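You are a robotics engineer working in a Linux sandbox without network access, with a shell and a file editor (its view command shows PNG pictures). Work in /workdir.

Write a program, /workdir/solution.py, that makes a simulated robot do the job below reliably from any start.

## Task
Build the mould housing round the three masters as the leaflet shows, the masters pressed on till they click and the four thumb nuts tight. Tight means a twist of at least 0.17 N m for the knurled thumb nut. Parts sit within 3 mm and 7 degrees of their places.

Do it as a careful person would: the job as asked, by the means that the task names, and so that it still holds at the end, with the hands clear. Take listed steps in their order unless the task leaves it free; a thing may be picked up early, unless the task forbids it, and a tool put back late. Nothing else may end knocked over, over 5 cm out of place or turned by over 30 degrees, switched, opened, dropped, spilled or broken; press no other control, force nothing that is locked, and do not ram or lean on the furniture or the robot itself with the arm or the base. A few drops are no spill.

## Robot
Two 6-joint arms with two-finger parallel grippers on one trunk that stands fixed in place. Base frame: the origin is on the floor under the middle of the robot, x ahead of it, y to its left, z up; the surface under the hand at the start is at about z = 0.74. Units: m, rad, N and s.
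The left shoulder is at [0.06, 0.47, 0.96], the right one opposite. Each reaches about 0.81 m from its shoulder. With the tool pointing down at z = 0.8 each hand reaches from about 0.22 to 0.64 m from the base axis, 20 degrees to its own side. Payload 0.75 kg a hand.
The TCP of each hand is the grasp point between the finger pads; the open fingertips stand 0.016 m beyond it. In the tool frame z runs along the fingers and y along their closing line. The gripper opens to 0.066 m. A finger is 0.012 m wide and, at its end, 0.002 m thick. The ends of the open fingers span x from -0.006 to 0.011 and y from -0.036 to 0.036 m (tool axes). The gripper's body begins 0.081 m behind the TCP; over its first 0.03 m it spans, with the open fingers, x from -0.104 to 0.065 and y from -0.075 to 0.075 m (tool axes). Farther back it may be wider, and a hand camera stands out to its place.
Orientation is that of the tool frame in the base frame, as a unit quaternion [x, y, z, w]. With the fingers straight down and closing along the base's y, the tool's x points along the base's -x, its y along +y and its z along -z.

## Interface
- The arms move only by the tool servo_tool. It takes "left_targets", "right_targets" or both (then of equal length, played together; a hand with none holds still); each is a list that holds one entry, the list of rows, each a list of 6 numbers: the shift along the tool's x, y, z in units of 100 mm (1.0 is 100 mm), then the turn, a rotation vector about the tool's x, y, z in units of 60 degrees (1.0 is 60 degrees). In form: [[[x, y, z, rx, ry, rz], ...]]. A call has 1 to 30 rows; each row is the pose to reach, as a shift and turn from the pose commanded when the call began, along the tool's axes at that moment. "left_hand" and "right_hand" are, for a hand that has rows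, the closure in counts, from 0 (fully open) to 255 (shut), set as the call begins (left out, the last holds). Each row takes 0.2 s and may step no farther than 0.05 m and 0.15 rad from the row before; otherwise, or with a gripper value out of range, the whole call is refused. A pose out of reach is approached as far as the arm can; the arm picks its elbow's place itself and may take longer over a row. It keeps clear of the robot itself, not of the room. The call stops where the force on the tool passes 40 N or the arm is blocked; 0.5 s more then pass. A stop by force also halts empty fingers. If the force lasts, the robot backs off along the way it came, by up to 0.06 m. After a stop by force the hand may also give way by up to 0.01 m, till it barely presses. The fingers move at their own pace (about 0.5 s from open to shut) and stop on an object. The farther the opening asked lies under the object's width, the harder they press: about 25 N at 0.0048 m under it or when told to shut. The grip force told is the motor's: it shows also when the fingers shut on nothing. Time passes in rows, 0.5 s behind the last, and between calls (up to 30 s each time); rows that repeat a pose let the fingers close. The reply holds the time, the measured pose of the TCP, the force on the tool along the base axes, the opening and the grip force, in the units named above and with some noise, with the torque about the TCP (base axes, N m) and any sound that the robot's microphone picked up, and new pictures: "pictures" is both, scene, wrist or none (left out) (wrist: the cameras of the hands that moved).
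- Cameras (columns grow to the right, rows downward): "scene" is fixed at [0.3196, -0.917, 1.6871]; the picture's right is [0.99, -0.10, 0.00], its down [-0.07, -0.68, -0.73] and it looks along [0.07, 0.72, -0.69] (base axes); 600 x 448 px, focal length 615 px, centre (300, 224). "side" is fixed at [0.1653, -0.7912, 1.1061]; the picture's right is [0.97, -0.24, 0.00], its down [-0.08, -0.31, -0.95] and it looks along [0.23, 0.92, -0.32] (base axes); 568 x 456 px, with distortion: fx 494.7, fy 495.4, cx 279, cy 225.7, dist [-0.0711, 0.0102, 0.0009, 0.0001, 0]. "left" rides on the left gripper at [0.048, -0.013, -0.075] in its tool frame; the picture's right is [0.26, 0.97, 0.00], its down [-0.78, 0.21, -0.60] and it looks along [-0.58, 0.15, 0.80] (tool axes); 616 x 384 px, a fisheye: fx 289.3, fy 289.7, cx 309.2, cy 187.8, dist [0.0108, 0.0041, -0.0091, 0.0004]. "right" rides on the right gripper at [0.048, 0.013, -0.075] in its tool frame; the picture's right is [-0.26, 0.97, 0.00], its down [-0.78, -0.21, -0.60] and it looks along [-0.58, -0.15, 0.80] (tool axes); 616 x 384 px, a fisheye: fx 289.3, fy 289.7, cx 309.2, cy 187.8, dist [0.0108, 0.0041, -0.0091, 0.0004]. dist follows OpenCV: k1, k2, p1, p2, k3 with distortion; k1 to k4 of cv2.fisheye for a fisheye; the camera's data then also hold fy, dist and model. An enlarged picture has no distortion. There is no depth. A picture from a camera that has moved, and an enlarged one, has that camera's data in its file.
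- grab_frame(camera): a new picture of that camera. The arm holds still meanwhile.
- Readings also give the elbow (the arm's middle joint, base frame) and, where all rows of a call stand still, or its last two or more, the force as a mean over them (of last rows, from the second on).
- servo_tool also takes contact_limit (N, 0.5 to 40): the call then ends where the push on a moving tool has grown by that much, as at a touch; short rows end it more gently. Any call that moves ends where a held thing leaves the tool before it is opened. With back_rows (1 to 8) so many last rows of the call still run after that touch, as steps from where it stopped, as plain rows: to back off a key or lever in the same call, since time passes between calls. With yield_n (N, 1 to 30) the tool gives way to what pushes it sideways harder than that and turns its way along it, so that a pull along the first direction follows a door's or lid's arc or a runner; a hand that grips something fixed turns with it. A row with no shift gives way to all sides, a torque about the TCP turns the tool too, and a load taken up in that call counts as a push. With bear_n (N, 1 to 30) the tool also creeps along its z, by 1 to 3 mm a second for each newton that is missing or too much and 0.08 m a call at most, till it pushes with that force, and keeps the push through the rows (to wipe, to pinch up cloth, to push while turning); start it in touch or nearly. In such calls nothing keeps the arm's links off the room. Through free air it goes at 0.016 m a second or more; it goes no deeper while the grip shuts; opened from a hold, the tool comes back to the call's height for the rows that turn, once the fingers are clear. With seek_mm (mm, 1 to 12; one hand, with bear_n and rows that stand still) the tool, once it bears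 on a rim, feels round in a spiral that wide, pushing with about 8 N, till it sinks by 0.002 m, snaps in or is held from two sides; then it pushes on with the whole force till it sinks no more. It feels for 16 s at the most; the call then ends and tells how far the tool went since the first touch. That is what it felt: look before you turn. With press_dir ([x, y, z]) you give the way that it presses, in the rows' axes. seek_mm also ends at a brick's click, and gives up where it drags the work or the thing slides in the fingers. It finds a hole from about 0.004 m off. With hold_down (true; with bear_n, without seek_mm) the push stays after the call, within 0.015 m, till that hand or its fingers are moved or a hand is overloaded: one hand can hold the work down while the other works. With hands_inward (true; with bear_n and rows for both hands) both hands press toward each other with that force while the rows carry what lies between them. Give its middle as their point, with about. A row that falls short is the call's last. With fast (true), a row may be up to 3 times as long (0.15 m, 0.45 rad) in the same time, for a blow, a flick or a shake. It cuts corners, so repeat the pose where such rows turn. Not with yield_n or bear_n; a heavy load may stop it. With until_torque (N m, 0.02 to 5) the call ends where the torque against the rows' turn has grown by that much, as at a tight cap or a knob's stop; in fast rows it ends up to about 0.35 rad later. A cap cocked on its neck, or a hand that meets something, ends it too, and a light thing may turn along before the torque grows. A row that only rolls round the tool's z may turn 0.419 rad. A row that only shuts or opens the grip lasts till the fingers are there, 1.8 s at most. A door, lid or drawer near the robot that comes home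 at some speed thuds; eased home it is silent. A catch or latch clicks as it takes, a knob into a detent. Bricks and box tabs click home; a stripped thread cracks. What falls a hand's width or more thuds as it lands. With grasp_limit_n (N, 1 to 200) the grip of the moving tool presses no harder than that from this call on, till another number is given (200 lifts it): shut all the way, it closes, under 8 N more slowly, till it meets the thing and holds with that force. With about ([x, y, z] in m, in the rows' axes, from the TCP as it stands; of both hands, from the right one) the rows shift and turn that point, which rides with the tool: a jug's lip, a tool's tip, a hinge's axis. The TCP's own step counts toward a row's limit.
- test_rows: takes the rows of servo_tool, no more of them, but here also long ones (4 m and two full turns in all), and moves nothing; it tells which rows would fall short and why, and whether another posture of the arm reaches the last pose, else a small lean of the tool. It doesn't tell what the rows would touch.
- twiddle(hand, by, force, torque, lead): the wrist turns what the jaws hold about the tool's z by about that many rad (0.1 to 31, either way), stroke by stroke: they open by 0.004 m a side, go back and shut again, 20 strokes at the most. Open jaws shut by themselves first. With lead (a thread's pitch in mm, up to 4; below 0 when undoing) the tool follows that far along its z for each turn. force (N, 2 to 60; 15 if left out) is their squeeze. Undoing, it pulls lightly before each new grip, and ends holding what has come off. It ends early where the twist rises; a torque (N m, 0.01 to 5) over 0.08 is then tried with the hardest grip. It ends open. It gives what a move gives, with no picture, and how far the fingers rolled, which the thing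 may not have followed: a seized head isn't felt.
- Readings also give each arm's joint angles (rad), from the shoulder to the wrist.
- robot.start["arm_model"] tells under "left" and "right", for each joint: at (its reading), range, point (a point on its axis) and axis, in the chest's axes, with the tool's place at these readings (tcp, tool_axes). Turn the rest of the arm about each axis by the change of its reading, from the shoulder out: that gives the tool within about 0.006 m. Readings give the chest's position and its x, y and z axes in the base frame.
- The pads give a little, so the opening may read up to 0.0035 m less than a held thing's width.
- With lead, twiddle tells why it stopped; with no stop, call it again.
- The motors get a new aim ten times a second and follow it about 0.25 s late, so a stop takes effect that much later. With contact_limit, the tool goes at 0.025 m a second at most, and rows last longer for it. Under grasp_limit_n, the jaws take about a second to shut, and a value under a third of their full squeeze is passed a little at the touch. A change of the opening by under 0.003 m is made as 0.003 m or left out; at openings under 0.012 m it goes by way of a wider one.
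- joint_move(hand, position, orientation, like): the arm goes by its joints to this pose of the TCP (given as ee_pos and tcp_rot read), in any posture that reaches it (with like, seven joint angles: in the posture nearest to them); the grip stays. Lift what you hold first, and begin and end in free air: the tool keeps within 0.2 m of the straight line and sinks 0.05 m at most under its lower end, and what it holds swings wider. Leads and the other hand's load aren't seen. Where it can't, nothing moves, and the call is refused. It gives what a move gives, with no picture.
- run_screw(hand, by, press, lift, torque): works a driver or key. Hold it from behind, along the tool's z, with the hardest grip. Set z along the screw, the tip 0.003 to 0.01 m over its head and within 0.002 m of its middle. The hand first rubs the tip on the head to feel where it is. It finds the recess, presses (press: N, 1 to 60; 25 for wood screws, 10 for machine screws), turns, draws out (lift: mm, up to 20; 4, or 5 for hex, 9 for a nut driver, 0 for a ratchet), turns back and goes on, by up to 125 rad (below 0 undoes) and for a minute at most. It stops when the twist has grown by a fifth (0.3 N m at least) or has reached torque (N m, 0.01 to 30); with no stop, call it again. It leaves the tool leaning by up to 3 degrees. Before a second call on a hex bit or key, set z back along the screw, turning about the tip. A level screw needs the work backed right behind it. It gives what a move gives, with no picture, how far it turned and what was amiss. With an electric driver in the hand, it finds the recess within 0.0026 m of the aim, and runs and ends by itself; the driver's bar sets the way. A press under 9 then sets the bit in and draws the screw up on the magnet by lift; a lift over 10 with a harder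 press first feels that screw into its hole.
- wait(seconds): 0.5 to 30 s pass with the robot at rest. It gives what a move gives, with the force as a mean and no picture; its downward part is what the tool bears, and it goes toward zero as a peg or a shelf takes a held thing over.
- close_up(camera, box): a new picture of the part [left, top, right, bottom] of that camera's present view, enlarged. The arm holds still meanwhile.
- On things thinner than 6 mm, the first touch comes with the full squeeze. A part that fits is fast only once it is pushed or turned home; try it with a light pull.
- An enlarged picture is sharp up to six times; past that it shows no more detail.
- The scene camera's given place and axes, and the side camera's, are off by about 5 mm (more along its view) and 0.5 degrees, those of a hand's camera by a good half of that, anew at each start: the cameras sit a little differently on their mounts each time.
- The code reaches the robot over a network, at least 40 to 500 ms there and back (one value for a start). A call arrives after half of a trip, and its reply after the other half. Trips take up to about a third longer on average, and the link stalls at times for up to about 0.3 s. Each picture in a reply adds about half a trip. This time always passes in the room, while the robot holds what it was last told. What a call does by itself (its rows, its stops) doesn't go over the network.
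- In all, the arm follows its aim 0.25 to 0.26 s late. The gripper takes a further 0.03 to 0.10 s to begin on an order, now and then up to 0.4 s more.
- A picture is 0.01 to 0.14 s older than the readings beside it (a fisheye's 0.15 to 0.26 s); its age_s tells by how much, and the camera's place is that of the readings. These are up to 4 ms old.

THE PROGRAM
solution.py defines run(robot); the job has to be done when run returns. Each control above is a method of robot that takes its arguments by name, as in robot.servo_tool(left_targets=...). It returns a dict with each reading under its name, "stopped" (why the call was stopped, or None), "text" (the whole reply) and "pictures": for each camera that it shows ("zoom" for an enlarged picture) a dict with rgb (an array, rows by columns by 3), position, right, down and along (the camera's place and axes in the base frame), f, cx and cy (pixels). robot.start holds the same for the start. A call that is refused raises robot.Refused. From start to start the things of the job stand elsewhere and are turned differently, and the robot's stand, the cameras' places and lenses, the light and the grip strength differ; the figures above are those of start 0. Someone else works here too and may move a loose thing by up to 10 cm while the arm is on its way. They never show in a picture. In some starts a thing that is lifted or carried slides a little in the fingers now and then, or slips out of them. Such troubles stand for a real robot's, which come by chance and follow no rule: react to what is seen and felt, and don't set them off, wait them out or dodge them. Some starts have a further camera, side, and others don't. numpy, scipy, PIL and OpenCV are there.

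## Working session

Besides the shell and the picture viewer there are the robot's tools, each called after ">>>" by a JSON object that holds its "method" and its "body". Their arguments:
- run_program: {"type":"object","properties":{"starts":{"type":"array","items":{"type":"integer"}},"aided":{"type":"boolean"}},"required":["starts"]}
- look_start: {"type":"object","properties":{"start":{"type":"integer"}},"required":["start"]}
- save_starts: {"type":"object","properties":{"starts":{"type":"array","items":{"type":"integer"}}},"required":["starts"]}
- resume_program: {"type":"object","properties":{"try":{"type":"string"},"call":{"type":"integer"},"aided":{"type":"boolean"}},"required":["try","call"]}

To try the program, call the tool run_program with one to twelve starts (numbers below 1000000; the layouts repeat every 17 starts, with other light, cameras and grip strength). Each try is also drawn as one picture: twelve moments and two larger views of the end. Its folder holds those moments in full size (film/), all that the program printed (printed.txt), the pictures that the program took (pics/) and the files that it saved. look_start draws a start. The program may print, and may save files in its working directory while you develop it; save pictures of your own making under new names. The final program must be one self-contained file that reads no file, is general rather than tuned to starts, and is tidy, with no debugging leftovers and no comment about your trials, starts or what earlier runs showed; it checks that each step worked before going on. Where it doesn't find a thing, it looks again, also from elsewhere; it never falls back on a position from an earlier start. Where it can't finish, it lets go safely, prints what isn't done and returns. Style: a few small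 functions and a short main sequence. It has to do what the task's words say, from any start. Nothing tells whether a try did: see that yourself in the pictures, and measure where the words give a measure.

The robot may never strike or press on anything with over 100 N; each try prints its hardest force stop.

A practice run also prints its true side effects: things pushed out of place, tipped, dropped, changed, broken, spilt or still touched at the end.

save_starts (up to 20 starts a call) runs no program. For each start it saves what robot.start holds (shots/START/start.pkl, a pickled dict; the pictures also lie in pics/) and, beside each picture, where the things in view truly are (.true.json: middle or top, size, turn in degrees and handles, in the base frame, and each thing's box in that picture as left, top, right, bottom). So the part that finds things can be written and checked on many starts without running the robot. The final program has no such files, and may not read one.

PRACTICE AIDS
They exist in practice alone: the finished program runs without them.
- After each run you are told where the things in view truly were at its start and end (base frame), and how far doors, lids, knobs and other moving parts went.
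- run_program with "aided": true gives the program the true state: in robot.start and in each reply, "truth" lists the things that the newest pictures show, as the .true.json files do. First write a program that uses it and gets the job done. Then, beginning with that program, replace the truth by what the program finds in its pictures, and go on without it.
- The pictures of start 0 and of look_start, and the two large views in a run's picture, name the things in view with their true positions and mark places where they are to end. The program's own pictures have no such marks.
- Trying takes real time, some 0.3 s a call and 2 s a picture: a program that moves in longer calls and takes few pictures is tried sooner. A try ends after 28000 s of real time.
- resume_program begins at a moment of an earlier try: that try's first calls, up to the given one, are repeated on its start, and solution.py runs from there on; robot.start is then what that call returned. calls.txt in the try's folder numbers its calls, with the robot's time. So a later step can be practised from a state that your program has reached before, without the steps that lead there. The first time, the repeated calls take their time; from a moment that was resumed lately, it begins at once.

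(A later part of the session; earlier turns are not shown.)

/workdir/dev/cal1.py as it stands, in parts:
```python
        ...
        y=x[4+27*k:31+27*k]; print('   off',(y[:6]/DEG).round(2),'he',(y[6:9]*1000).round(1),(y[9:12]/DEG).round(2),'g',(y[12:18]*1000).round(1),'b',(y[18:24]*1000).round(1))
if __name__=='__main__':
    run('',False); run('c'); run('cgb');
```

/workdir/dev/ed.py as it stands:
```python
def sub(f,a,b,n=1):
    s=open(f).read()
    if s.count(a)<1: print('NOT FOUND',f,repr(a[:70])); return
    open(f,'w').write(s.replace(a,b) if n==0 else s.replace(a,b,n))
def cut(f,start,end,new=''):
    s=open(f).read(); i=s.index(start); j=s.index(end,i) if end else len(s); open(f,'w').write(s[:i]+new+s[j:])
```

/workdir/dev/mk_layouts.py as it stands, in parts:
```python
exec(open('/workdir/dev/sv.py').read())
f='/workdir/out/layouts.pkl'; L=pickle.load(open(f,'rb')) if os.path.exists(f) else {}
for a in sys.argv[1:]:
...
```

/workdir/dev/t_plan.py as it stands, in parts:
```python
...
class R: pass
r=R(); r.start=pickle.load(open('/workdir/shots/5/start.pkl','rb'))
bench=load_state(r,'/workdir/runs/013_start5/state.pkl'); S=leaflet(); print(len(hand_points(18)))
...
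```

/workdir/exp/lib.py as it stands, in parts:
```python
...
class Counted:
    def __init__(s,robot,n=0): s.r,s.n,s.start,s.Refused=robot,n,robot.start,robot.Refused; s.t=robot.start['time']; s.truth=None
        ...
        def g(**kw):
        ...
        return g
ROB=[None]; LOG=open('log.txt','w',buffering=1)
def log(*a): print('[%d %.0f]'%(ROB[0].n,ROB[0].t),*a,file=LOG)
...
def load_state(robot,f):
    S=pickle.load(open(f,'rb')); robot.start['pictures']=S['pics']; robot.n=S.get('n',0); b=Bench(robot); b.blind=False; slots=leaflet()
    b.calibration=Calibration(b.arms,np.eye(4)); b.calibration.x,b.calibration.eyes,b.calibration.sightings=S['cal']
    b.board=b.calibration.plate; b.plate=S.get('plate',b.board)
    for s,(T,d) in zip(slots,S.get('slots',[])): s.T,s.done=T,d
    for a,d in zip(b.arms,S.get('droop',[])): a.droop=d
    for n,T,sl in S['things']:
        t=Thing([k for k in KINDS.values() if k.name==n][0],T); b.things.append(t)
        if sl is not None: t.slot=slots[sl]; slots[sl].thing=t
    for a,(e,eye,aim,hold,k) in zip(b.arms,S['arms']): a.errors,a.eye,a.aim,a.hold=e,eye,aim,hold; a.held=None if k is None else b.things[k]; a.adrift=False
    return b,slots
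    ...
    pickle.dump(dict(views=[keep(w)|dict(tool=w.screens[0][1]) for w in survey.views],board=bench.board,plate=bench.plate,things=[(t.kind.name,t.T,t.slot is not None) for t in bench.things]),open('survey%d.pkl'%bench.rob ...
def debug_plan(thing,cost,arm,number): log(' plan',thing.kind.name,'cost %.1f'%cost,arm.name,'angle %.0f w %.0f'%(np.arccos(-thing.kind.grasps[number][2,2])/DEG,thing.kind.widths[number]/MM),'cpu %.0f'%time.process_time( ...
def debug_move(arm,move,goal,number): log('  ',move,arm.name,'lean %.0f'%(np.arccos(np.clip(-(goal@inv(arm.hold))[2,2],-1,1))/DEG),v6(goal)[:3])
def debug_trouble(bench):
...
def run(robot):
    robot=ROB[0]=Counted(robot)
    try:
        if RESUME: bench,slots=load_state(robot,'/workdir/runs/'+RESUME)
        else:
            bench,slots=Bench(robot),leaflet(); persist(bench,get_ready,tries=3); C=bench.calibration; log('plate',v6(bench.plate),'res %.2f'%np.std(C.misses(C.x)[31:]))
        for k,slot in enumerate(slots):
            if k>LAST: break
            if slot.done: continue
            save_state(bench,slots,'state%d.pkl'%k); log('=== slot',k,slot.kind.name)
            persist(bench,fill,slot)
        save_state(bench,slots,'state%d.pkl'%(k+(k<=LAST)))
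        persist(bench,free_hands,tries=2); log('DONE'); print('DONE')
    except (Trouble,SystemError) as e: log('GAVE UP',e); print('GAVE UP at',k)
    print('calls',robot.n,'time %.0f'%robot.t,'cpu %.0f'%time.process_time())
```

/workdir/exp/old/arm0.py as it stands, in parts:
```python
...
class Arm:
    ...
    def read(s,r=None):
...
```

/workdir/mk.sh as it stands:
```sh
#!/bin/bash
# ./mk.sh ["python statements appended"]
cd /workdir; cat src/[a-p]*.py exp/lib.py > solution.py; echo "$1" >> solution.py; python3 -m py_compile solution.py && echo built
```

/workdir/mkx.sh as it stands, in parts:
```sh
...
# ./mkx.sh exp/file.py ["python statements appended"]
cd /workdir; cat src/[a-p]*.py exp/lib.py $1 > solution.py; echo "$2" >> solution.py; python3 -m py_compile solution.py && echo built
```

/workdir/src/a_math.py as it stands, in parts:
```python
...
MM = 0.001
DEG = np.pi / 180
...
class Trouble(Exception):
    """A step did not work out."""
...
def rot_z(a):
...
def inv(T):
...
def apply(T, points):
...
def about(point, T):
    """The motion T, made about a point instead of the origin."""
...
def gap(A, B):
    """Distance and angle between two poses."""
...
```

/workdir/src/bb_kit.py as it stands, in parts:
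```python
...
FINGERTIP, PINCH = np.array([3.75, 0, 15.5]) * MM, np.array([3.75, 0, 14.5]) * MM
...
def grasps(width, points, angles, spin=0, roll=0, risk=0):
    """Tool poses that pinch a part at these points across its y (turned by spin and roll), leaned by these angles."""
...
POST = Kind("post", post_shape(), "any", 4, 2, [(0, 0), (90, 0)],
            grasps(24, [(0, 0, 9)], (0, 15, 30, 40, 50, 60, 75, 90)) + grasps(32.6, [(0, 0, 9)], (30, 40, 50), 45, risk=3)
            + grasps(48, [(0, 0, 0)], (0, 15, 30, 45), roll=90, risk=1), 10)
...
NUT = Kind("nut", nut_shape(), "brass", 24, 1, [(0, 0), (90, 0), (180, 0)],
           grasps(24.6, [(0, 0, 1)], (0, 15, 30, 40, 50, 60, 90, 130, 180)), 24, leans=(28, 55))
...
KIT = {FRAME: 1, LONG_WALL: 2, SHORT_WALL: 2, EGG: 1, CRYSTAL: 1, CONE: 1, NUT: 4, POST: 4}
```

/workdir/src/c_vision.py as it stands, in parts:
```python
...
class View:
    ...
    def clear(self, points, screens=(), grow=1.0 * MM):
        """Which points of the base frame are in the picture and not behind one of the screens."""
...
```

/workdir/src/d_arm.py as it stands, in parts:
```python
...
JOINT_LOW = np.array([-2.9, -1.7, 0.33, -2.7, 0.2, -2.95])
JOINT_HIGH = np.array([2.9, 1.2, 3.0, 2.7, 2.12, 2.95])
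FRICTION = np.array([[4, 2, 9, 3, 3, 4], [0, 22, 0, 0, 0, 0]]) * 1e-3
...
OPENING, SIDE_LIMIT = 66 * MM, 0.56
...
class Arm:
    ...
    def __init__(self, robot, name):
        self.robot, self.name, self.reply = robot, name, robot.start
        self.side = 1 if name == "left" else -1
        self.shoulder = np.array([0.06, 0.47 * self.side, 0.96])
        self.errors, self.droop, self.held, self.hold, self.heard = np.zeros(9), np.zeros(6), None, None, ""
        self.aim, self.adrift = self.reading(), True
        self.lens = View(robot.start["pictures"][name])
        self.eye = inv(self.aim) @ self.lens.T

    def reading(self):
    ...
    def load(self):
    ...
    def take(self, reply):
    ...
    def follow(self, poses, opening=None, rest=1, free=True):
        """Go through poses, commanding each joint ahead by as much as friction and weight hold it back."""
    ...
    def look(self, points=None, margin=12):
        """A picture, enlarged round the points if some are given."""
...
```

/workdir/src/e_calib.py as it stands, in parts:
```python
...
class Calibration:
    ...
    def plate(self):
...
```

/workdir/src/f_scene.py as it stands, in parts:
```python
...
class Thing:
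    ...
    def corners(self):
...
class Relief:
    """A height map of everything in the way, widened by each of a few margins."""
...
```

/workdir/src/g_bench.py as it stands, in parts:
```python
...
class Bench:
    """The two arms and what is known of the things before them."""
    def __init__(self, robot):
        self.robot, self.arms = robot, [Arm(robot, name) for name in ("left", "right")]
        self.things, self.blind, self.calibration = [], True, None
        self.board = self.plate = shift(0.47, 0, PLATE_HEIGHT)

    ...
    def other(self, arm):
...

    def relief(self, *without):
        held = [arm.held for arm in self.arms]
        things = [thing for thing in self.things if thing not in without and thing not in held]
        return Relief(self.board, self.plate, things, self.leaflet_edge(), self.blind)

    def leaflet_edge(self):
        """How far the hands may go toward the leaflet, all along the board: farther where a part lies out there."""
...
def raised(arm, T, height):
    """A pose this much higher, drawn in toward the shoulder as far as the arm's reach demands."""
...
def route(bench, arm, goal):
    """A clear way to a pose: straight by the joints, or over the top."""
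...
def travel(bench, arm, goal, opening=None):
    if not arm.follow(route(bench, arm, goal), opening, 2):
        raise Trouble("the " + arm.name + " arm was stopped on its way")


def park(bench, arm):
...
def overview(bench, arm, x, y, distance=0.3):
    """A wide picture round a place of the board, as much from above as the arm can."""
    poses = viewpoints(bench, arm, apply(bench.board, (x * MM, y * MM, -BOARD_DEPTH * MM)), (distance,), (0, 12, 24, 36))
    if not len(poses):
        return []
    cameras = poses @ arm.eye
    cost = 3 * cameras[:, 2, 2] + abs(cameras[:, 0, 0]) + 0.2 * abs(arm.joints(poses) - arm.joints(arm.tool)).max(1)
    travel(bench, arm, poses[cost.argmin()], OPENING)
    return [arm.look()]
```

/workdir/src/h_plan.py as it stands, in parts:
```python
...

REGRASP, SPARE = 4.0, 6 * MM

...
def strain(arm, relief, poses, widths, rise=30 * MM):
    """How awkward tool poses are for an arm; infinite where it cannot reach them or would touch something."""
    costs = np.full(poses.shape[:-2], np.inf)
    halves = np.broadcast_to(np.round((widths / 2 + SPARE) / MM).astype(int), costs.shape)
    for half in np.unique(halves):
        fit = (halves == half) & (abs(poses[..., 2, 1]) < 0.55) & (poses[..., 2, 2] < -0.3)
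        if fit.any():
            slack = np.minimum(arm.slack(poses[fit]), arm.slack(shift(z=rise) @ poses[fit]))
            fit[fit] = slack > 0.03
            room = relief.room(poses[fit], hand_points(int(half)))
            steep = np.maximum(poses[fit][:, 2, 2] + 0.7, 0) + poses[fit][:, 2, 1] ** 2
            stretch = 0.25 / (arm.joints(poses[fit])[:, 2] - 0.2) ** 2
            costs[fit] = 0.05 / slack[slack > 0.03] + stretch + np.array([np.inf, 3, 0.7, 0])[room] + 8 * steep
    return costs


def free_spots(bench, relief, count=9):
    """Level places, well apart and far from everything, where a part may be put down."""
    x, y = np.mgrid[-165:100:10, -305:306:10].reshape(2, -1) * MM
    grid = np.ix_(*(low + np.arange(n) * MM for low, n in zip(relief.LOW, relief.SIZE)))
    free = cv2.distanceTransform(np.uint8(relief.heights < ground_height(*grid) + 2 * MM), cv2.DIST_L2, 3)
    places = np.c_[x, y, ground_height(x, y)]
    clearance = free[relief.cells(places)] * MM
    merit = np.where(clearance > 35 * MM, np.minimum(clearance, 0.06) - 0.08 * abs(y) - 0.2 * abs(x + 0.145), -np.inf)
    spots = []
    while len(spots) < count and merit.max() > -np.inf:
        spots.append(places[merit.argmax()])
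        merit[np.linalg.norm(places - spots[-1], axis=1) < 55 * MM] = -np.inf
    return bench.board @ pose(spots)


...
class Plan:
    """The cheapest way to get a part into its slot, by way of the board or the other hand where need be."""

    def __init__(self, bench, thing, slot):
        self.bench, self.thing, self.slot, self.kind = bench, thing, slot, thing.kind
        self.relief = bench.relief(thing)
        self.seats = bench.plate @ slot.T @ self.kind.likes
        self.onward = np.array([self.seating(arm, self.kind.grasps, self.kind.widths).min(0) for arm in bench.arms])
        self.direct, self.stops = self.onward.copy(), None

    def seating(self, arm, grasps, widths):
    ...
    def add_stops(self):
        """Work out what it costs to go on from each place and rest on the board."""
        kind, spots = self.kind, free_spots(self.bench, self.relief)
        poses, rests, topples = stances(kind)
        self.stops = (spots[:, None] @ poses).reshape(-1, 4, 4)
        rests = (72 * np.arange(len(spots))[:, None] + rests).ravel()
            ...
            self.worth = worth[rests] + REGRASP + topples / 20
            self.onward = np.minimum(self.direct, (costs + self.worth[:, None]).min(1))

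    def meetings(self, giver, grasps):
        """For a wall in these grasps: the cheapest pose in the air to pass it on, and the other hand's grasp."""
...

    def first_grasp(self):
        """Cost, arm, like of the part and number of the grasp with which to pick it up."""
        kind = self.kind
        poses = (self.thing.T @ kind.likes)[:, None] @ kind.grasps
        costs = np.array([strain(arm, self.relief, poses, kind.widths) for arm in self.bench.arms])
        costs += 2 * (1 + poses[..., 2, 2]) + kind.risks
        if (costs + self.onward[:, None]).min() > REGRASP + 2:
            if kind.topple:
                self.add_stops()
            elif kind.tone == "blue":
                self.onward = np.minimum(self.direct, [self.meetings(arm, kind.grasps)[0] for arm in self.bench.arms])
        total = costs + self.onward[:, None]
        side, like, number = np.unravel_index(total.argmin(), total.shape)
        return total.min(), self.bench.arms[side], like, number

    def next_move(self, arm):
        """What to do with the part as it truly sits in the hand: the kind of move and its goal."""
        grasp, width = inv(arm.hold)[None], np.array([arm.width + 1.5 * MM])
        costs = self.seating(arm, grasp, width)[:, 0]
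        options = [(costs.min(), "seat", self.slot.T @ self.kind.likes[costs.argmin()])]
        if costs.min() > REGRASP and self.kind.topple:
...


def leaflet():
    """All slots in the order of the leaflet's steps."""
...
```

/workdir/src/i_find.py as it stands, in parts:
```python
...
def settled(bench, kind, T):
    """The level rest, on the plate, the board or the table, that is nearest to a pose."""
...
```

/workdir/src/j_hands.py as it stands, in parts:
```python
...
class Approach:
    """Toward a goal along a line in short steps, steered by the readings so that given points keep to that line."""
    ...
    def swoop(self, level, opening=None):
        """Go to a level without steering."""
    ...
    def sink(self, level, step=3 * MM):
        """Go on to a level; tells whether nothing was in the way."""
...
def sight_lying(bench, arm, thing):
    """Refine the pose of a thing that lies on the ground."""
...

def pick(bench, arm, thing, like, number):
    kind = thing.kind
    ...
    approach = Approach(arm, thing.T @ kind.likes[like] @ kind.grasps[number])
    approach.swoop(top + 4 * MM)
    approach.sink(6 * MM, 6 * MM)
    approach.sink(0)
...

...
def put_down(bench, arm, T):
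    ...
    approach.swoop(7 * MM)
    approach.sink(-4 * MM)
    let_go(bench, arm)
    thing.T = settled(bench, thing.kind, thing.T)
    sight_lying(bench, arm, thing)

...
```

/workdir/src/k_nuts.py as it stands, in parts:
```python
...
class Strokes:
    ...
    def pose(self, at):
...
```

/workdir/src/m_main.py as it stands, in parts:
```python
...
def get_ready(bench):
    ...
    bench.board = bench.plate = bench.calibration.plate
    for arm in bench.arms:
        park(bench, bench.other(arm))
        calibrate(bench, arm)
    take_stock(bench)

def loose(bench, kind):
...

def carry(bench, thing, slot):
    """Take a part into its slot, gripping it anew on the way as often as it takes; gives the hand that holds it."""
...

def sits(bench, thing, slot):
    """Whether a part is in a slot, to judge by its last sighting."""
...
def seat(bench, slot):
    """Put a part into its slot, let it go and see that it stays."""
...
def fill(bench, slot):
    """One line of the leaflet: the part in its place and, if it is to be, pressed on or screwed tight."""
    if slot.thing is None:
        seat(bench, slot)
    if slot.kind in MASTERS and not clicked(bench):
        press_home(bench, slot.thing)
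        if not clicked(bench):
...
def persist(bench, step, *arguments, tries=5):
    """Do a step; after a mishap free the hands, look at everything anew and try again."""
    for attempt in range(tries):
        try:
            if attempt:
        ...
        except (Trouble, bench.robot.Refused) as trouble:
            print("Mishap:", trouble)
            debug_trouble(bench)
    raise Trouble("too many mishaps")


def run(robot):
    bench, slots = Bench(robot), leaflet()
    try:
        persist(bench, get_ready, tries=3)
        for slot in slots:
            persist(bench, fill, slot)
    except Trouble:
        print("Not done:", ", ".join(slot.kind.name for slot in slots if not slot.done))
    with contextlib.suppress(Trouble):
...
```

```bash
cd /workdir
python3 - <<'EOF'
import sys; sys.path.insert(0,'dev')
from ed import *
sub('src/d_arm.py','JOINT_HIGH = np.array([2.9, 1.2,','JOINT_HIGH = np.array([2.9, 1.25,')
sub('src/d_arm.py','''        self.aim, self.adrift = self.reading(), True
        self.lens''','''        self.aim, self.adrift, self.unlucky = self.reading(), True, []
        self.lens''')
sub('src/h_plan.py','REGRASP, SPARE = 4.0, 6 * MM','REGRASP, SPARE, SKEWS = 4.0, 6 * MM, np.array([0, -12, 12]) * DEG')
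sub('src/h_plan.py','''+ 8 * steep
    return costs
''','''+ 8 * steep
            for T in arm.unlucky:
                costs[fit] += 1.5 * (np.dot((12, 3), gap(T, poses[fit])) < 1.5)
    return costs


def skewed(poses, angle):
    """Tool poses turned about the upright through the pinch; the part turns to suit as the fingers shut."""
    return about(apply(poses, PINCH), rot_z(angle)) @ poses


def pick_costs(bench, relief, thing):
    """The cost of taking a part as it lies, by arm, skew, like of the part and grasp."""
    kind = thing.kind
    poses = skewed((thing.T @ kind.likes)[:, None] @ kind.grasps, SKEWS[:, None, None])
    costs = np.array([strain(arm, relief, poses, kind.widths) for arm in bench.arms])
    return costs + 2 * (1 + poses[..., 2, 2]) + kind.risks + 10 * abs(SKEWS)[:, None, None]
''')
sub('src/h_plan.py','''def free_spots(bench, relief, count=9):
    """Level places, well apart and far from everything, where a part may be put down."""''','''def free_spots(bench, relief, shun=None, count=9):
    """Level places, well apart and far from everything, where a part may be put down."""''')
sub('src/h_plan.py','''    spots = []
''','''    if shun is not None:
        merit[np.linalg.norm(apply(bench.board, places) - shun[:3, 3], axis=1) < 0.11] = -np.inf
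    spots = []
''')
sub('src/h_plan.py','''    def __init__(self, bench, thing, slot):
        self.bench, self.thing, self.slot, self.kind = bench, thing, slot, thing.kind
''','''    def __init__(self, bench, thing, slot, detour=False):
        self.bench, self.thing, self.slot, self.kind, self.detour = bench, thing, slot, thing.kind, detour
''')
sub('src/h_plan.py','free_spots(self.bench, self.relief)','free_spots(self.bench, self.relief, self.thing.T if self.detour else None)')
sub('src/h_plan.py','''            self.onward = np.minimum(self.direct, (costs + self.worth[:, None]).min(1))
''','''            by_stop = (costs + self.worth[:, None]).min(1)
            self.onward = np.minimum(self.direct, by_stop)
        if self.detour:
            self.onward = by_stop
''')
cut('src/h_plan.py','    def first_grasp(self):','    def next_move(self','''    def first_grasp(self):
        """Cost and arm, then skew, like of the part and number of the grasp with which to pick it up."""
        kind, costs = self.kind, pick_costs(self.bench, self.relief, self.thing)
        if self.detour or (costs + self.onward[:, None, None]).min() > REGRASP + 2:
            if kind.topple:
                self.add_stops()
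            elif kind.tone == "blue":
                self.onward = np.minimum(self.direct, [self.meetings(arm, kind.grasps)[0] for arm in self.bench.arms])
        total = costs + self.onward[:, None, None]
        side, skew, like, number = np.unravel_index(total.argmin(), total.shape)
        return total.min(), self.bench.arms[side], SKEWS[skew], like, number

''')
sub('src/h_plan.py','''        costs = self.seating(arm, grasp, width)[:, 0]
''','''        costs = self.seating(arm, grasp, width)[:, 0] + (np.inf if self.detour else 0)
''')
cut('src/j_hands.py','def pick(bench','    approach.swoop(top + 4 * MM)','''def pick(bench, arm, thing, skew, like, number):
    kind = thing.kind
    expected = thing.T @ kind.likes[like]
    park(bench, bench.other(arm))
    top = thing.corners[:, 2].max() - apply(expected @ kind.grasps[number], FINGERTIP)[2]
    travel(bench, arm, raised(arm, skewed(expected @ kind.grasps[number], skew), top + 18 * MM), kind.widths[number] + 2 * SPARE)
    sight_lying(bench, arm, thing)
    like = gap(thing.T @ kind.likes, expected)[1].argmin()
    approach = Approach(arm, skewed(thing.T @ kind.likes[like] @ kind.grasps[number], skew))
''')
sub('src/j_hands.py','''    approach.sink(-4 * MM)
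    let_go''','''    approach.sink(-4 * MM)
    if approach.height > 5 * MM:
        raise Trouble("the " + thing.kind.name + " does not get down to the board")
    let_go''')
sub('src/g_bench.py','''    if not arm.follow(route(bench, arm, goal), opening, 2):
''','''    if not arm.follow(route(bench, arm, goal), opening, 2) or gap(arm.tool, goal)[0] > 28 * MM:
''')
sub('src/g_bench.py','''    def relief(self, *without):
        held = [arm.held for arm in self.arms]
        things = [thing for thing in self.things if thing not in without and thing not in held]
        return Relief(self.board, self.plate, things, self.leaflet_edge(), self.blind)''','''    def relief(self, *without, also=()):
        held = [arm.held for arm in self.arms]
        things = [thing for thing in self.things if thing not in without and thing not in held]
        return Relief(self.board, self.plate, things + list(also), self.leaflet_edge(), self.blind)''')
sub('src/g_bench.py','''        self.things, self.blind, self.calibration = [], True, None
''','''        self.things, self.slots, self.blind, self.calibration = [], leaflet(), True, None
''')
cut('src/m_main.py','def carry(bench','def sits(','''def move_aside(bench, thing):
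    """Lay a part down somewhere else, where it is in nobody's way and easy to take."""
    plan = Plan(bench, thing, next(slot for slot in bench.slots[::-1] if slot.kind is thing.kind), detour=True)
    cost, arm, *grasp = plan.first_grasp()
    debug_plan(thing, cost, arm, *grasp)
    if cost < np.inf:
        pick(bench, arm, thing, *grasp)
        put_down(bench, arm, plan.next_move(arm)[1])
    return cost < np.inf


def fetch_early(bench):
    """Bring forward the parts that the growing housing would shut off from the hands."""
    for thing in loose(bench, POST) + loose(bench, NUT):
        last = max(k for k, slot in enumerate(bench.slots) if slot.kind is thing.kind)
        to_come = [Thing(slot.kind, bench.plate @ slot.T) for slot in bench.slots[:last] if slot.thing is None]
        now, later = (pick_costs(bench, bench.relief(thing, also=also), thing).min() for also in ([], to_come))
        if later > now + 3:
            move_aside(bench, thing)


def make_room(bench, thing):
    """Move aside the loose neighbour that is most in the way of grasping a part; tells whether there was one."""
    near = [t for t in bench.things if t is not thing and t.slot is None and t.kind.topple and gap(t.T, thing.T)[0] < 0.15]
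    near.sort(key=lambda t: -np.isfinite(pick_costs(bench, bench.relief(thing, t), thing)).sum())
    return any(move_aside(bench, t) for t in near[:2])


def carry(bench, thing, slot):
    """Take a part into its slot, gripping it anew on the way as often as it takes; gives the hand that holds it."""
    for _ in range(6):
        plan = Plan(bench, thing, slot)
        cost, arm, *grasp = plan.first_grasp()
        debug_plan(thing, cost, arm, *grasp)
        if cost == np.inf and make_room(bench, thing):
            continue
        if cost == np.inf:
            break
        pick(bench, arm, thing, *grasp)
        move, goal = plan.next_move(arm)
        if move == "pass":
            arm = hand_over(bench, arm, *goal)
            move, goal = plan.next_move(arm)
        debug_move(arm, move, goal)
        if move == "seat":
            insert(bench, arm, slot, goal)
            return arm
        put_down(bench, arm, goal)
    raise Trouble("no way is found to take the " + thing.kind.name + " to its place")


''')
sub('src/m_main.py','''    if slot.thing is None:
        seat(bench, slot)
''','''    if slot.thing is None:
        fetch_early(bench)
        seat(bench, slot)
''')
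sub('src/m_main.py','''            print("Mishap:", trouble)
''','''            print("Mishap:", trouble)
            for arm in bench.arms:
                arm.unlucky.append(arm.tool)
''')
sub('src/m_main.py','''    for attempt in range(tries):
        try:''','''    for arm in bench.arms:
        arm.unlucky.clear()
    for attempt in range(tries):
        try:''')
sub('src/m_main.py','''    bench, slots = Bench(robot), leaflet()
''','''    bench = Bench(robot)
''')
sub('src/m_main.py','for slot in slots:\n','for slot in bench.slots:\n')
sub('src/m_main.py','for slot in slots if not','for slot in bench.slots if not')
sub('src/g_bench.py','''    travel(bench, arm, poses[cost.argmin()], OPENING)
    return [arm.look()]''','''    travel(bench, arm, poses[cost.argmin()], OPENING)
    return [arm.look()]''')
sub('exp/lib.py','b.blind=False; slots=leaflet()','b.blind=False; slots=b.slots')
sub('exp/lib.py','bench,slots=Bench(robot),leaflet();','bench=Bench(robot); slots=bench.slots;')
sub('exp/lib.py',"def debug_plan(thing,cost,arm,number): log(' plan',thing.kind.name,","def debug_plan(thing,cost,arm,skew,like,number): log(' plan',thing.kind.name,rel(BENCH[0],thing.T).round(),'skew %.0f'%(skew/DEG) if skew else '',")
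sub('exp/lib.py','def debug_move(arm,move,goal,number): log(\'  \',move,arm.name,','def debug_move(arm,move,goal): log(\'  \',move,arm.name,')
sub('exp/lib.py','ROB=[None];','''BENCH=[None]; _init=Bench.__init__
def init(self,robot): _init(self,robot); BENCH[0]=self
Bench.__init__=init
ROB=[None];''')
EOF
cat > dev/t_seq.py <<'EOF'
exec(open('/workdir/dev/sv.py').read())
import time
L=pickle.load(open('/workdir/out/layouts.pkl','rb')); K={k.name:k for k in KIT}
class R: start=pickle.load(open('/workdir/shots/5/start.pkl','rb'))
def mkbench(s):
    b=Bench(R); B=pose(np.round((L[s][0][:3,3]-(.47,.04,.763))/.05)*.05+(.47,.04,.763)); b.board=b.plate=B; b.blind=False; b.things=[Thing(K[n],B@inv(L[s][0])@T) for n,T in L[s][1]]
    for a in b.arms: a.reply=dict(a.reply)
    return b
def rel(bench,T):
    R=inv(bench.board)@T; return np.r_[R[:3,3]*1000,np.arccos(np.clip(R[2,2],-1,1))/DEG,np.arctan2(*(R[1::-1,2] if abs(R[2,2])<.9 else R[1::-1,0]))/DEG].round().astype(int).tolist()
OUT=[]
def pick(b,a,t,skew,l,n): a.held=t; a.hold=inv(t.kind.grasps[n]); a.reply[a.name+'_width']=t.kind.widths[n]-.0015; OUT.append(a.name[0]+'%.0f'%(np.arccos(-t.kind.grasps[n][2,2])/DEG)+'*'*int(t.kind.risks[n]>0)+'~'*int(skew!=0))
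def put_down(b,a,T): a.held.T=settled(b,a.held.kind,T); a.held=None; OUT.append('.')
def hand_over(b,a,T,l,n): t=a.held; a.held=None; OUT.append('>'); pick(b,b.other(a),t,0,l,n); return b.other(a)
def insert(b,a,slot,T): a.held.T=b.plate@T; a.held=None
def debug_plan(t,c,*a): OUT.append(' %s(%.0f)'%(t.kind.name[:4],c)+(str(rel(B_[0],t.T)) if c==np.inf else ''))
B_=[0]
g.update(pick=pick,put_down=put_down,hand_over=hand_over,insert=insert,debug_plan=debug_plan,debug_move=lambda *a:0)
def sim(b,slot):
    OUT.clear(); B_[0]=b; fetch_early(b)
    ts=loose(b,slot.kind); t=ts[0] if len(ts)==1 else min(ts,key=lambda t:Plan(b,t,slot).first_grasp()[0])
    try: carry(b,t,slot)
    except Trouble as e: OUT.append(' FAIL '+str(e))
    for a in b.arms: a.held=None
    t.T=b.plate@slot.T; t.slot=slot; slot.thing=t
    return ''.join(OUT)
if __name__=='__main__':
  for s in (map(int,sys.argv[1:]) if sys.argv[1:] else sorted(L)):
    b=mkbench(s); t0=time.time(); print(s,' |'.join(sim(b,slot) for slot in b.slots),'%.0fs'%(time.time()-t0),flush=True)
EOF
(python3 dev/t_seq.py 2 3 4 8 > out/a.txt 2>&1 &  python3 dev/t_seq.py 10 11 16 > out/b.txt 2>&1; wait); cat out/a.txt out/b.txt
```

```text
2  nut(5)l30. egg(6)l45 | crys(1)l0 | cone(7)l60. cone(1)l15 | post(2)l30 | post(1)l0 | post(1)l15 | post(0)l0 | long(6)r15>l15 | long(6)r40>l0 | shor(3)l30 | shor(6)l40~ | fram(1)l0 | nut(2)l30 | nut(2)l15 | nut(2)r30 | nut(5)r30. nut(1)l0 51s
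3  egg(1)l15 | crys(7)r45. crys(2)l15 | cone(9)r75. cone(2)r30 | post(7)l40* | post(4)l40 | post(5)l50 | post(7)l50~ | long(8)r0>l30 | long(3)r30 | shor(6)r15>l15 | shor(2)r30 | fram(2)l15 | nut(2)r30 | nut(3)l40 | nut(1)r15 | nut(4)r40 64s
4  egg(7)l60. egg(1)l0 | crys(1)l0 | cone(7)l75. cone(1)l15 | post(2)l30 | post(2)l30 | post(4)l50 | post(6)l60. post(0)l0 | long(6)r15>l15 | long(3)r30 | shor(3)l40 | shor(2)r30 | fram(1)l0 | nut(2)l30 | nut(4)l40 | nut(1)r15 | nut(6)r50 52s
8  egg(7)l75. egg(1)l0 | crys(6)l45. crys(1)l15 | cone(10)l75. cone(1)l15 | post(2)r30 | post(1)l15 | post(1)r15 | post(5)l50 | long(4)r30 | long(2)r15 | shor(5)r15>l0 | shor(1)r15 | fram(2)l0 | nut(1)r15 | nut(2)l30 | nut(1)r15 | nut(13)l90. nut(3)l40 29s
10  egg(8)r60. egg(1)l15 | crys(8)r45. crys(2)l15 | cone(3)l30 | post(7)l40* | post(2)l15 | post(2)l30 | post(4)l40 | long(10)r30>l40 | long(9)r40~>l15 | shor(6)r15>l15 | shor(9)r15>l40 | fram(2)l15 | nut(4)l40 | nut(3)l30 | nut(2)r30 | nut(6)r30. nut(1)l15 68s
11  egg(8)l60. egg(1)l15 | crys(1)l15 | cone(7)l60. cone(1)l15 | post(4)l40 | post(1)l15 | post(5)l50 | post(4)l50 | long(4)r30 | long(2)r15 | shor(5)r15>l0 | shor(1)r15 | fram(2)l0 | nut(1)r15 | nut(1)l15 | nut(1)r15 | nut(3)r30 40s
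16  nut(7)l30. egg(1)l15 | crys(2)l15 | cone(10)r75. cone(3)l30 | post(7)l40* | post(2)l15 | post(2)l30 | post(4)l40 | long(10)r30>l40 | long(9)r40~>l15 | shor(6)r15>l15 | shor(9)r15>l40 | fram(2)l15 | nut(4)l40 | nut(2)l15 | nut(2)r30 | nut(8)r130. nut(4)l40 54s
```

```bash
cd /workdir; python3 - <<'EOF'
import sys; sys.path.insert(0,'dev')
from ed import *
sub('src/m_main.py','''    for thing in loose(bench, POST) + loose(bench, NUT):
''','''    for thing in loose(bench, POST) + loose(bench, NUT):
        if thing.T[0, 3] < bench.plate[0, 3] - 0.06 or gap(thing.T, bench.plate)[0] > 0.2:
            continue
''')
EOF
./mk.sh "MAXTROUBLE=6"
```

```text
built
```

>>> {"method": "run_program", "body": {"starts": [22,29,30,31,27,19]}}

```text
start 22: the program ran to its end; ended at 2457 s after 1674 calls; force stops 0; side effects: none; picture: runs/028_start22/film.png
truly, at the start (base frame, m): slotted corner post middle [0.367, 0.268, 0.775], turned 154.0 degrees; slotted corner post middle [0.292, 0.23, 0.775], turned 177.0 degrees; slotted corner post middle [0.311, 0.42, 0.752], turned -179.0 degrees; slotted corner post middle [0.304, 0.182, 0.775], turned -175.0 degrees; long acrylic wall middle [0.55, -0.185, 0.773], turned -90.0 degrees; long acrylic wall middle [0.495, -0.185, 0.773], turned -90.0 degrees; short acrylic wall middle [0.44, -0.185, 0.773], turned -90.0 degrees; short acrylic wall middle [0.385, -0.185, 0.773], turned -90.0 degrees; black clamp frame middle [0.51, 0.27, 0.766], turned -90.0 degrees; orange egg master middle [0.335, 0.02, 0.768], turned -90.0 degrees; purple crystal master middle [0.371, 0.137, 0.762], turned -35.0 degrees; red cone master middle [0.335, 0.08, 0.769], turned -90.0 degrees; knurled thumb nut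 middle [0.315, -0.022, 0.757], turned -150.0 degrees; knurled thumb nut middle [0.275, 0.06, 0.749], turned 131.0 degrees; knurled thumb nut middle [0.416, -0.287, 0.757], turned -134.0 degrees; knurled thumb nut middle [0.293, -0.321, 0.752], turned 179.0 degrees
truly, at the end (base frame, m): slotted corner post middle [0.387, -0.046, 0.784], turned -11.0 degrees; slotted corner post middle [0.504, 0.084, 0.784], turned -9.0 degrees; slotted corner post middle [0.415, 0.101, 0.784], turned 168.0 degrees; slotted corner post middle [0.476, -0.063, 0.784], turned 79.0 degrees; long acrylic wall middle [0.401, 0.027, 0.785], turned -101.0 degrees; long acrylic wall middle [0.49, 0.011, 0.785], turned -101.0 degrees; short acrylic wall middle [0.46, 0.092, 0.785], turned -10.0 degrees; short acrylic wall middle [0.431, -0.055, 0.785], turned 169.0 degrees; black clamp frame middle [0.446, 0.019, 0.811], turned -101.0 degrees; orange egg master middle [0.453, 0.058, 0.78], turned -30.0 degrees; purple crystal master middle [0.446, 0.019, 0.781], turned 140.0 degrees; red cone master middle [0.438, -0.02, 0.781], turned -67.0 degrees; knurled thumb nut middle [0.503, 0.084, 0.82], turned -180.0 degrees; knurled thumb nut middle [0.388, -0.047, 0.82], turned -84.0 degrees; knurled thumb nut middle [0.476, -0.063, 0.82], turned 71.0 degrees; knurled thumb nut middle [0.293, -0.321, 0.752], turned 179.0 degrees
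Mishap: the nut does not get tight
Mishap: the nut is not seen on its stud
Mishap: the nut is not seen on its stud
Mishap: the nut is not seen on its stud
Mishap: the nut is not seen on its stud
GAVE UP at 14
calls 1674 time 2457 cpu 77

start 29: the program ran to its end; ended at 1478 s after 1202 calls; force stops 0; side effects: none; picture: runs/028_start29/film.png
truly, at the start (base frame, m): slotted corner post middle [0.342, 0.355, 0.775], turned -112.0 degrees; slotted corner post middle [0.302, 0.266, 0.775], turned -163.0 degrees; slotted corner post middle [0.297, 0.329, 0.775], turned -15.0 degrees; slotted corner post middle [0.429, 0.446, 0.764], turned 114.0 degrees; long acrylic wall middle [0.55, -0.135, 0.773], turned -90.0 degrees; long acrylic wall middle [0.495, -0.135, 0.773], turned -90.0 degrees; short acrylic wall middle [0.44, -0.135, 0.773], turned -90.0 degrees; short acrylic wall middle [0.385, -0.135, 0.773], turned -90.0 degrees; black clamp frame middle [0.51, 0.32, 0.766], turned -90.0 degrees; orange egg master middle [0.36, -0.005, 0.762], turned 157.0 degrees; purple crystal master middle [0.335, 0.19, 0.769], turned -90.0 degrees; red cone master middle [0.381, 0.139, 0.759], turned 55.0 degrees; knurled thumb nut middle [0.582, 0.098, 0.757], turned 22.0 degrees; knurled thumb nut middle [0.277, -0.072, 0.751], turned -72.0 degrees; knurled thumb nut middle [0.478, -0.234, 0.757], turned -139.0 degrees; knurled thumb nut middle [0.292, -0.14, 0.757], turned -5.0 degrees
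truly, at the end (base frame, m): slotted corner post middle [0.39, 0.025, 0.784], turned -11.0 degrees; slotted corner post middle [0.505, 0.155, 0.784], turned -10.0 degrees; slotted corner post middle [0.478, 0.009, 0.784], turned -101.0 degrees; slotted corner post middle [0.417, 0.171, 0.784], turned 79.0 degrees; long acrylic wall middle [0.404, 0.098, 0.785], turned -101.0 degrees; long acrylic wall middle [0.492, 0.082, 0.785], turned 80.0 degrees; short acrylic wall middle [0.434, 0.017, 0.785], turned 169.0 degrees; short acrylic wall middle [0.461, 0.162, 0.785], turned -10.0 degrees; black clamp frame middle [0.448, 0.091, 0.811], turned -101.0 degrees; orange egg master middle [0.454, 0.129, 0.78], turned 47.0 degrees; purple crystal master middle [0.447, 0.09, 0.781], turned 137.0 degrees; red cone master middle [0.439, 0.051, 0.781], turned 106.0 degrees; knurled thumb nut middle [0.477, 0.008, 0.822], turned -3.0 degrees; knurled thumb nut middle [0.277, -0.072, 0.751], turned -73.0 degrees; knurled thumb nut middle [0.478, -0.234, 0.757], turned -139.0 degrees; knurled thumb nut middle [0.292, -0.14, 0.757], turned -5.0 degrees
Mishap: the nut is not seen on its stud
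Mishap: the nut is not seen on its stud
Mishap: the nut is not seen on its stud
Mishap: the nut is not seen on its stud
Mishap: the nut is not seen on its stud
GAVE UP at 12
calls 1202 time 1477 cpu 64

start 30: the program ran to its end; ended at 2139 s after 1412 calls; force stops 0; side effects: none; picture: runs/028_start30/film.png
truly, at the start (base frame, m): slotted corner post middle [0.286, 0.14, 0.775], turned -114.0 degrees; slotted corner post middle [0.396, 0.37, 0.775], turned 160.0 degrees; slotted corner post middle [0.272, 0.288, 0.764], turned 180.0 degrees; slotted corner post middle [0.288, 0.353, 0.775], turned -162.0 degrees; long acrylic wall middle [0.55, -0.185, 0.773], turned -90.0 degrees; long acrylic wall middle [0.495, -0.185, 0.773], turned -90.0 degrees; short acrylic wall middle [0.44, -0.185, 0.773], turned -90.0 degrees; short acrylic wall middle [0.385, -0.185, 0.773], turned -90.0 degrees; black clamp frame middle [0.51, 0.27, 0.766], turned -90.0 degrees; orange egg master middle [0.374, -0.027, 0.762], turned 34.0 degrees; purple crystal master middle [0.355, 0.13, 0.762], turned -9.0 degrees; red cone master middle [0.369, 0.063, 0.759], turned 89.0 degrees; knurled thumb nut middle [0.294, -0.083, 0.757], turned -63.0 degrees; knurled thumb nut middle [0.575, 0.012, 0.757], turned -48.0 degrees; knurled thumb nut middle [0.517, -0.289, 0.757], turned -34.0 degrees; knurled thumb nut middle [0.434, -0.316, 0.746], turned 172.0 degrees
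truly, at the end (base frame, m): slotted corner post middle [0.5, -0.055, 0.784], turned -98.0 degrees; slotted corner post middle [0.43, 0.104, 0.784], turned -7.0 degrees; slotted corner post middle [0.41, -0.044, 0.784], turned -98.0 degrees; slotted corner post middle [0.52, 0.093, 0.784], turned -6.0 degrees; long acrylic wall middle [0.42, 0.03, 0.785], turned -98.0 degrees; long acrylic wall middle [0.511, 0.019, 0.785], turned -98.0 degrees; short acrylic wall middle [0.455, -0.05, 0.785], turned 173.0 degrees; short acrylic wall middle [0.474, 0.098, 0.785], turned -7.0 degrees; black clamp frame middle [0.465, 0.024, 0.811], turned -98.0 degrees; orange egg master middle [0.47, 0.064, 0.78], turned 159.0 degrees; purple crystal master middle [0.465, 0.024, 0.781], turned 142.0 degrees; red cone master middle [0.46, -0.015, 0.781], turned -178.0 degrees; knurled thumb nut middle [0.294, -0.083, 0.757], turned -63.0 degrees; knurled thumb nut middle [0.501, 0.143, 0.757], turned 135.0 degrees; knurled thumb nut middle [0.517, -0.289, 0.757], turned -34.0 degrees; knurled thumb nut middle [0.5, -0.056, 0.82], turned -104.0 degrees
Mishap: the cone is not seen in its place
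Mishap: the nut is not seen on its stud
Mishap: the nut is not seen on its stud
Mishap: the nut is not seen on its stud
Mishap: the nut is not seen on its stud
Mishap: the nut is not seen on its stud
GAVE UP at 13
calls 1412 time 2139 cpu 77

start 31: the program ran to its end; ended at 3134 s after 1886 calls; force stops 0; side effects: none; picture: runs/028_start31/film.png
truly, at the start (base frame, m): slotted corner post middle [0.566, 0.198, 0.775], turned 108.0 degrees; slotted corner post middle [0.39, 0.284, 0.775], turned 69.0 degrees; slotted corner post middle [0.334, 0.478, 0.752], turned -17.0 degrees; slotted corner post middle [0.328, 0.239, 0.775], turned -3.0 degrees; long acrylic wall middle [0.55, -0.135, 0.773], turned -90.0 degrees; long acrylic wall middle [0.495, -0.135, 0.773], turned -90.0 degrees; short acrylic wall middle [0.44, -0.135, 0.773], turned -90.0 degrees; short acrylic wall middle [0.385, -0.135, 0.773], turned -90.0 degrees; black clamp frame middle [0.51, 0.32, 0.766], turned -90.0 degrees; orange egg master middle [0.347, -0.008, 0.762], turned -111.0 degrees; purple crystal master middle [0.335, 0.19, 0.769], turned -90.0 degrees; red cone master middle [0.355, 0.139, 0.759], turned -144.0 degrees; knurled thumb nut middle [0.296, 0.03, 0.757], turned -81.0 degrees; knurled thumb nut middle [0.6, -0.079, 0.746], turned -168.0 degrees; knurled thumb nut middle [0.376, -0.226, 0.757], turned -16.0 degrees; knurled thumb nut middle [0.366, -0.288, 0.746], turned -144.0 degrees
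truly, at the end (base frame, m): slotted corner post middle [0.372, 0.038, 0.784], turned 76.0 degrees; slotted corner post middle [0.459, 0.016, 0.784], turned 165.0 degrees; slotted corner post middle [0.41, 0.183, 0.784], turned -15.0 degrees; slotted corner post middle [0.497, 0.16, 0.784], turned 165.0 degrees; long acrylic wall middle [0.391, 0.111, 0.785], turned -105.0 degrees; long acrylic wall middle [0.478, 0.088, 0.785], turned 75.0 degrees; short acrylic wall middle [0.416, 0.026, 0.785], turned 165.0 degrees; short acrylic wall middle [0.454, 0.171, 0.785], turned -15.0 degrees; black clamp frame middle [0.432, 0.098, 0.811], turned -105.0 degrees; orange egg master middle [0.444, 0.138, 0.78], turned 13.0 degrees; purple crystal master middle [0.434, 0.099, 0.781], turned 75.0 degrees; red cone master middle [0.424, 0.06, 0.781], turned -12.0 degrees; knurled thumb nut middle [0.458, 0.015, 0.82], turned -51.0 degrees; knurled thumb nut middle [0.6, -0.079, 0.746], turned -168.0 degrees; knurled thumb nut middle [0.376, -0.226, 0.757], turned -16.0 degrees; knurled thumb nut middle [0.462, 0.169, 0.82], turned 53.0 degrees
Mishap: the left arm was stopped on its way
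Mishap: the nut is not where it was
Mishap: the nut does not get tight
Mishap: the nut does not get tight
Mishap: the nut does not get tight
Mishap: the nut does not get tight
GAVE UP at 13
calls 1886 time 3134 cpu 90

start 27: the program ran to its end; ended at 993 s after 533 calls; force stops 0; side effects: none; picture: runs/028_start27/film.png
truly, at the start (base frame, m): slotted corner post middle [0.429, 0.287, 0.775], turned 68.0 degrees; slotted corner post middle [0.365, 0.237, 0.764], turned 160.0 degrees; slotted corner post middle [0.429, 0.422, 0.775], turned 147.0 degrees; slotted corner post middle [0.462, 0.471, 0.752], turned -153.0 degrees; long acrylic wall middle [0.65, -0.135, 0.773], turned -90.0 degrees; long acrylic wall middle [0.595, -0.135, 0.773], turned -90.0 degrees; short acrylic wall middle [0.54, -0.135, 0.773], turned -90.0 degrees; short acrylic wall middle [0.485, -0.135, 0.773], turned -90.0 degrees; black clamp frame middle [0.61, 0.32, 0.766], turned -90.0 degrees; orange egg master middle [0.441, 0.027, 0.763], turned -76.0 degrees; purple crystal master middle [0.438, 0.085, 0.762], turned -78.0 degrees; red cone master middle [0.435, 0.13, 0.769], turned -90.0 degrees; knurled thumb nut middle [0.393, 0.001, 0.757], turned -30.0 degrees; knurled thumb nut middle [0.45, -0.098, 0.757], turned 81.0 degrees; knurled thumb nut middle [0.51, -0.295, 0.746], turned 7.0 degrees; knurled thumb nut middle [0.451, -0.222, 0.757], turned 158.0 degrees
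truly, at the end (base frame, m): slotted corner post middle [0.429, 0.287, 0.775], turned 68.0 degrees; slotted corner post middle [0.365, 0.237, 0.764], turned 160.0 degrees; slotted corner post middle [0.429, 0.422, 0.775], turned 147.0 degrees; slotted corner post middle [0.462, 0.471, 0.752], turned -153.0 degrees; long acrylic wall middle [0.65, -0.135, 0.773], turned -90.0 degrees; long acrylic wall middle [0.595, -0.135, 0.773], turned -90.0 degrees; short acrylic wall middle [0.54, -0.135, 0.773], turned -90.0 degrees; short acrylic wall middle [0.485, -0.135, 0.773], turned -90.0 degrees; black clamp frame middle [0.61, 0.32, 0.766], turned -90.0 degrees; orange egg master middle [0.57, 0.13, 0.78], turned -146.0 degrees; purple crystal master middle [0.57, 0.09, 0.781], turned 150.0 degrees; red cone master middle [0.608, 0.049, 0.771], turned -101.0 degrees; knurled thumb nut middle [0.393, 0.001, 0.757], turned -30.0 degrees; knurled thumb nut middle [0.45, -0.098, 0.757], turned 81.0 degrees; knurled thumb nut middle [0.51, -0.295, 0.746], turned 7.0 degrees; knurled thumb nut middle [0.451, -0.222, 0.757], turned 158.0 degrees
Mishap: the cone does not click
Mishap: the cone does not click
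Mishap: the cone is not seen on its peg
Mishap: the cone is not seen on its peg
Mishap: the cone is not seen on its peg
GAVE UP at 2
calls 533 time 992 cpu 57

start 19: the program ran to its end; ended at 1769 s after 1147 calls; force stops 0; side effects: none; picture: runs/028_start19/film.png
truly, at the start (base frame, m): slotted corner post middle [0.349, 0.282, 0.775], turned -162.0 degrees; slotted corner post middle [0.433, 0.38, 0.775], turned 40.0 degrees; slotted corner post middle [0.353, 0.373, 0.775], turned 99.0 degrees; slotted corner post middle [0.473, 0.277, 0.775], turned -123.0 degrees; long acrylic wall middle [0.6, -0.085, 0.773], turned -90.0 degrees; long acrylic wall middle [0.545, -0.085, 0.773], turned -90.0 degrees; short acrylic wall middle [0.49, -0.085, 0.773], turned -90.0 degrees; short acrylic wall middle [0.435, -0.085, 0.773], turned -90.0 degrees; black clamp frame middle [0.56, 0.37, 0.766], turned -90.0 degrees; orange egg master middle [0.406, 0.103, 0.762], turned -168.0 degrees; purple crystal master middle [0.385, 0.24, 0.769], turned -90.0 degrees; red cone master middle [0.412, 0.154, 0.759], turned 145.0 degrees; knurled thumb nut middle [0.634, 0.153, 0.757], turned 147.0 degrees; knurled thumb nut middle [0.327, -0.051, 0.751], turned -61.0 degrees; knurled thumb nut middle [0.457, -0.188, 0.757], turned -139.0 degrees; knurled thumb nut middle [0.571, -0.184, 0.757], turned -155.0 degrees
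truly, at the end (base frame, m): slotted corner post middle [0.566, 0.215, 0.784], turned 0.0 degrees; slotted corner post middle [0.476, 0.065, 0.784], turned 178.0 degrees; slotted corner post middle [0.567, 0.065, 0.784], turned 0.0 degrees; slotted corner post middle [0.476, 0.215, 0.784], turned 89.0 degrees; long acrylic wall middle [0.476, 0.14, 0.785], turned -90.0 degrees; long acrylic wall middle [0.567, 0.139, 0.785], turned -90.0 degrees; short acrylic wall middle [0.349, 0.267, 0.753], turned -95.0 degrees; short acrylic wall middle [0.52, 0.215, 0.785], turned 1.0 degrees; black clamp frame middle [0.56, 0.37, 0.766], turned -90.0 degrees; orange egg master middle [0.52, 0.18, 0.78], turned -162.0 degrees; purple crystal master middle [0.521, 0.14, 0.781], turned 150.0 degrees; red cone master middle [0.521, 0.1, 0.781], turned 102.0 degrees; knurled thumb nut middle [0.366, 0.451, 0.757], turned 174.0 degrees; knurled thumb nut middle [0.326, -0.052, 0.75], turned -62.0 degrees; knurled thumb nut middle [0.457, -0.188, 0.757], turned -139.0 degrees; knurled thumb nut middle [0.571, -0.184, 0.757], turned -155.0 degrees
Mishap: no clear way for the left arm
Mishap: the short wall is not seen in the hand
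Mishap: no way is found to take the short wall to its place
Mishap: no way is found to take the short wall to its place
Mishap: no way is found to take the short wall to its place
Mishap: no way is found to take the short wall to its place
GAVE UP at 10
calls 1147 time 1769 cpu 121
```

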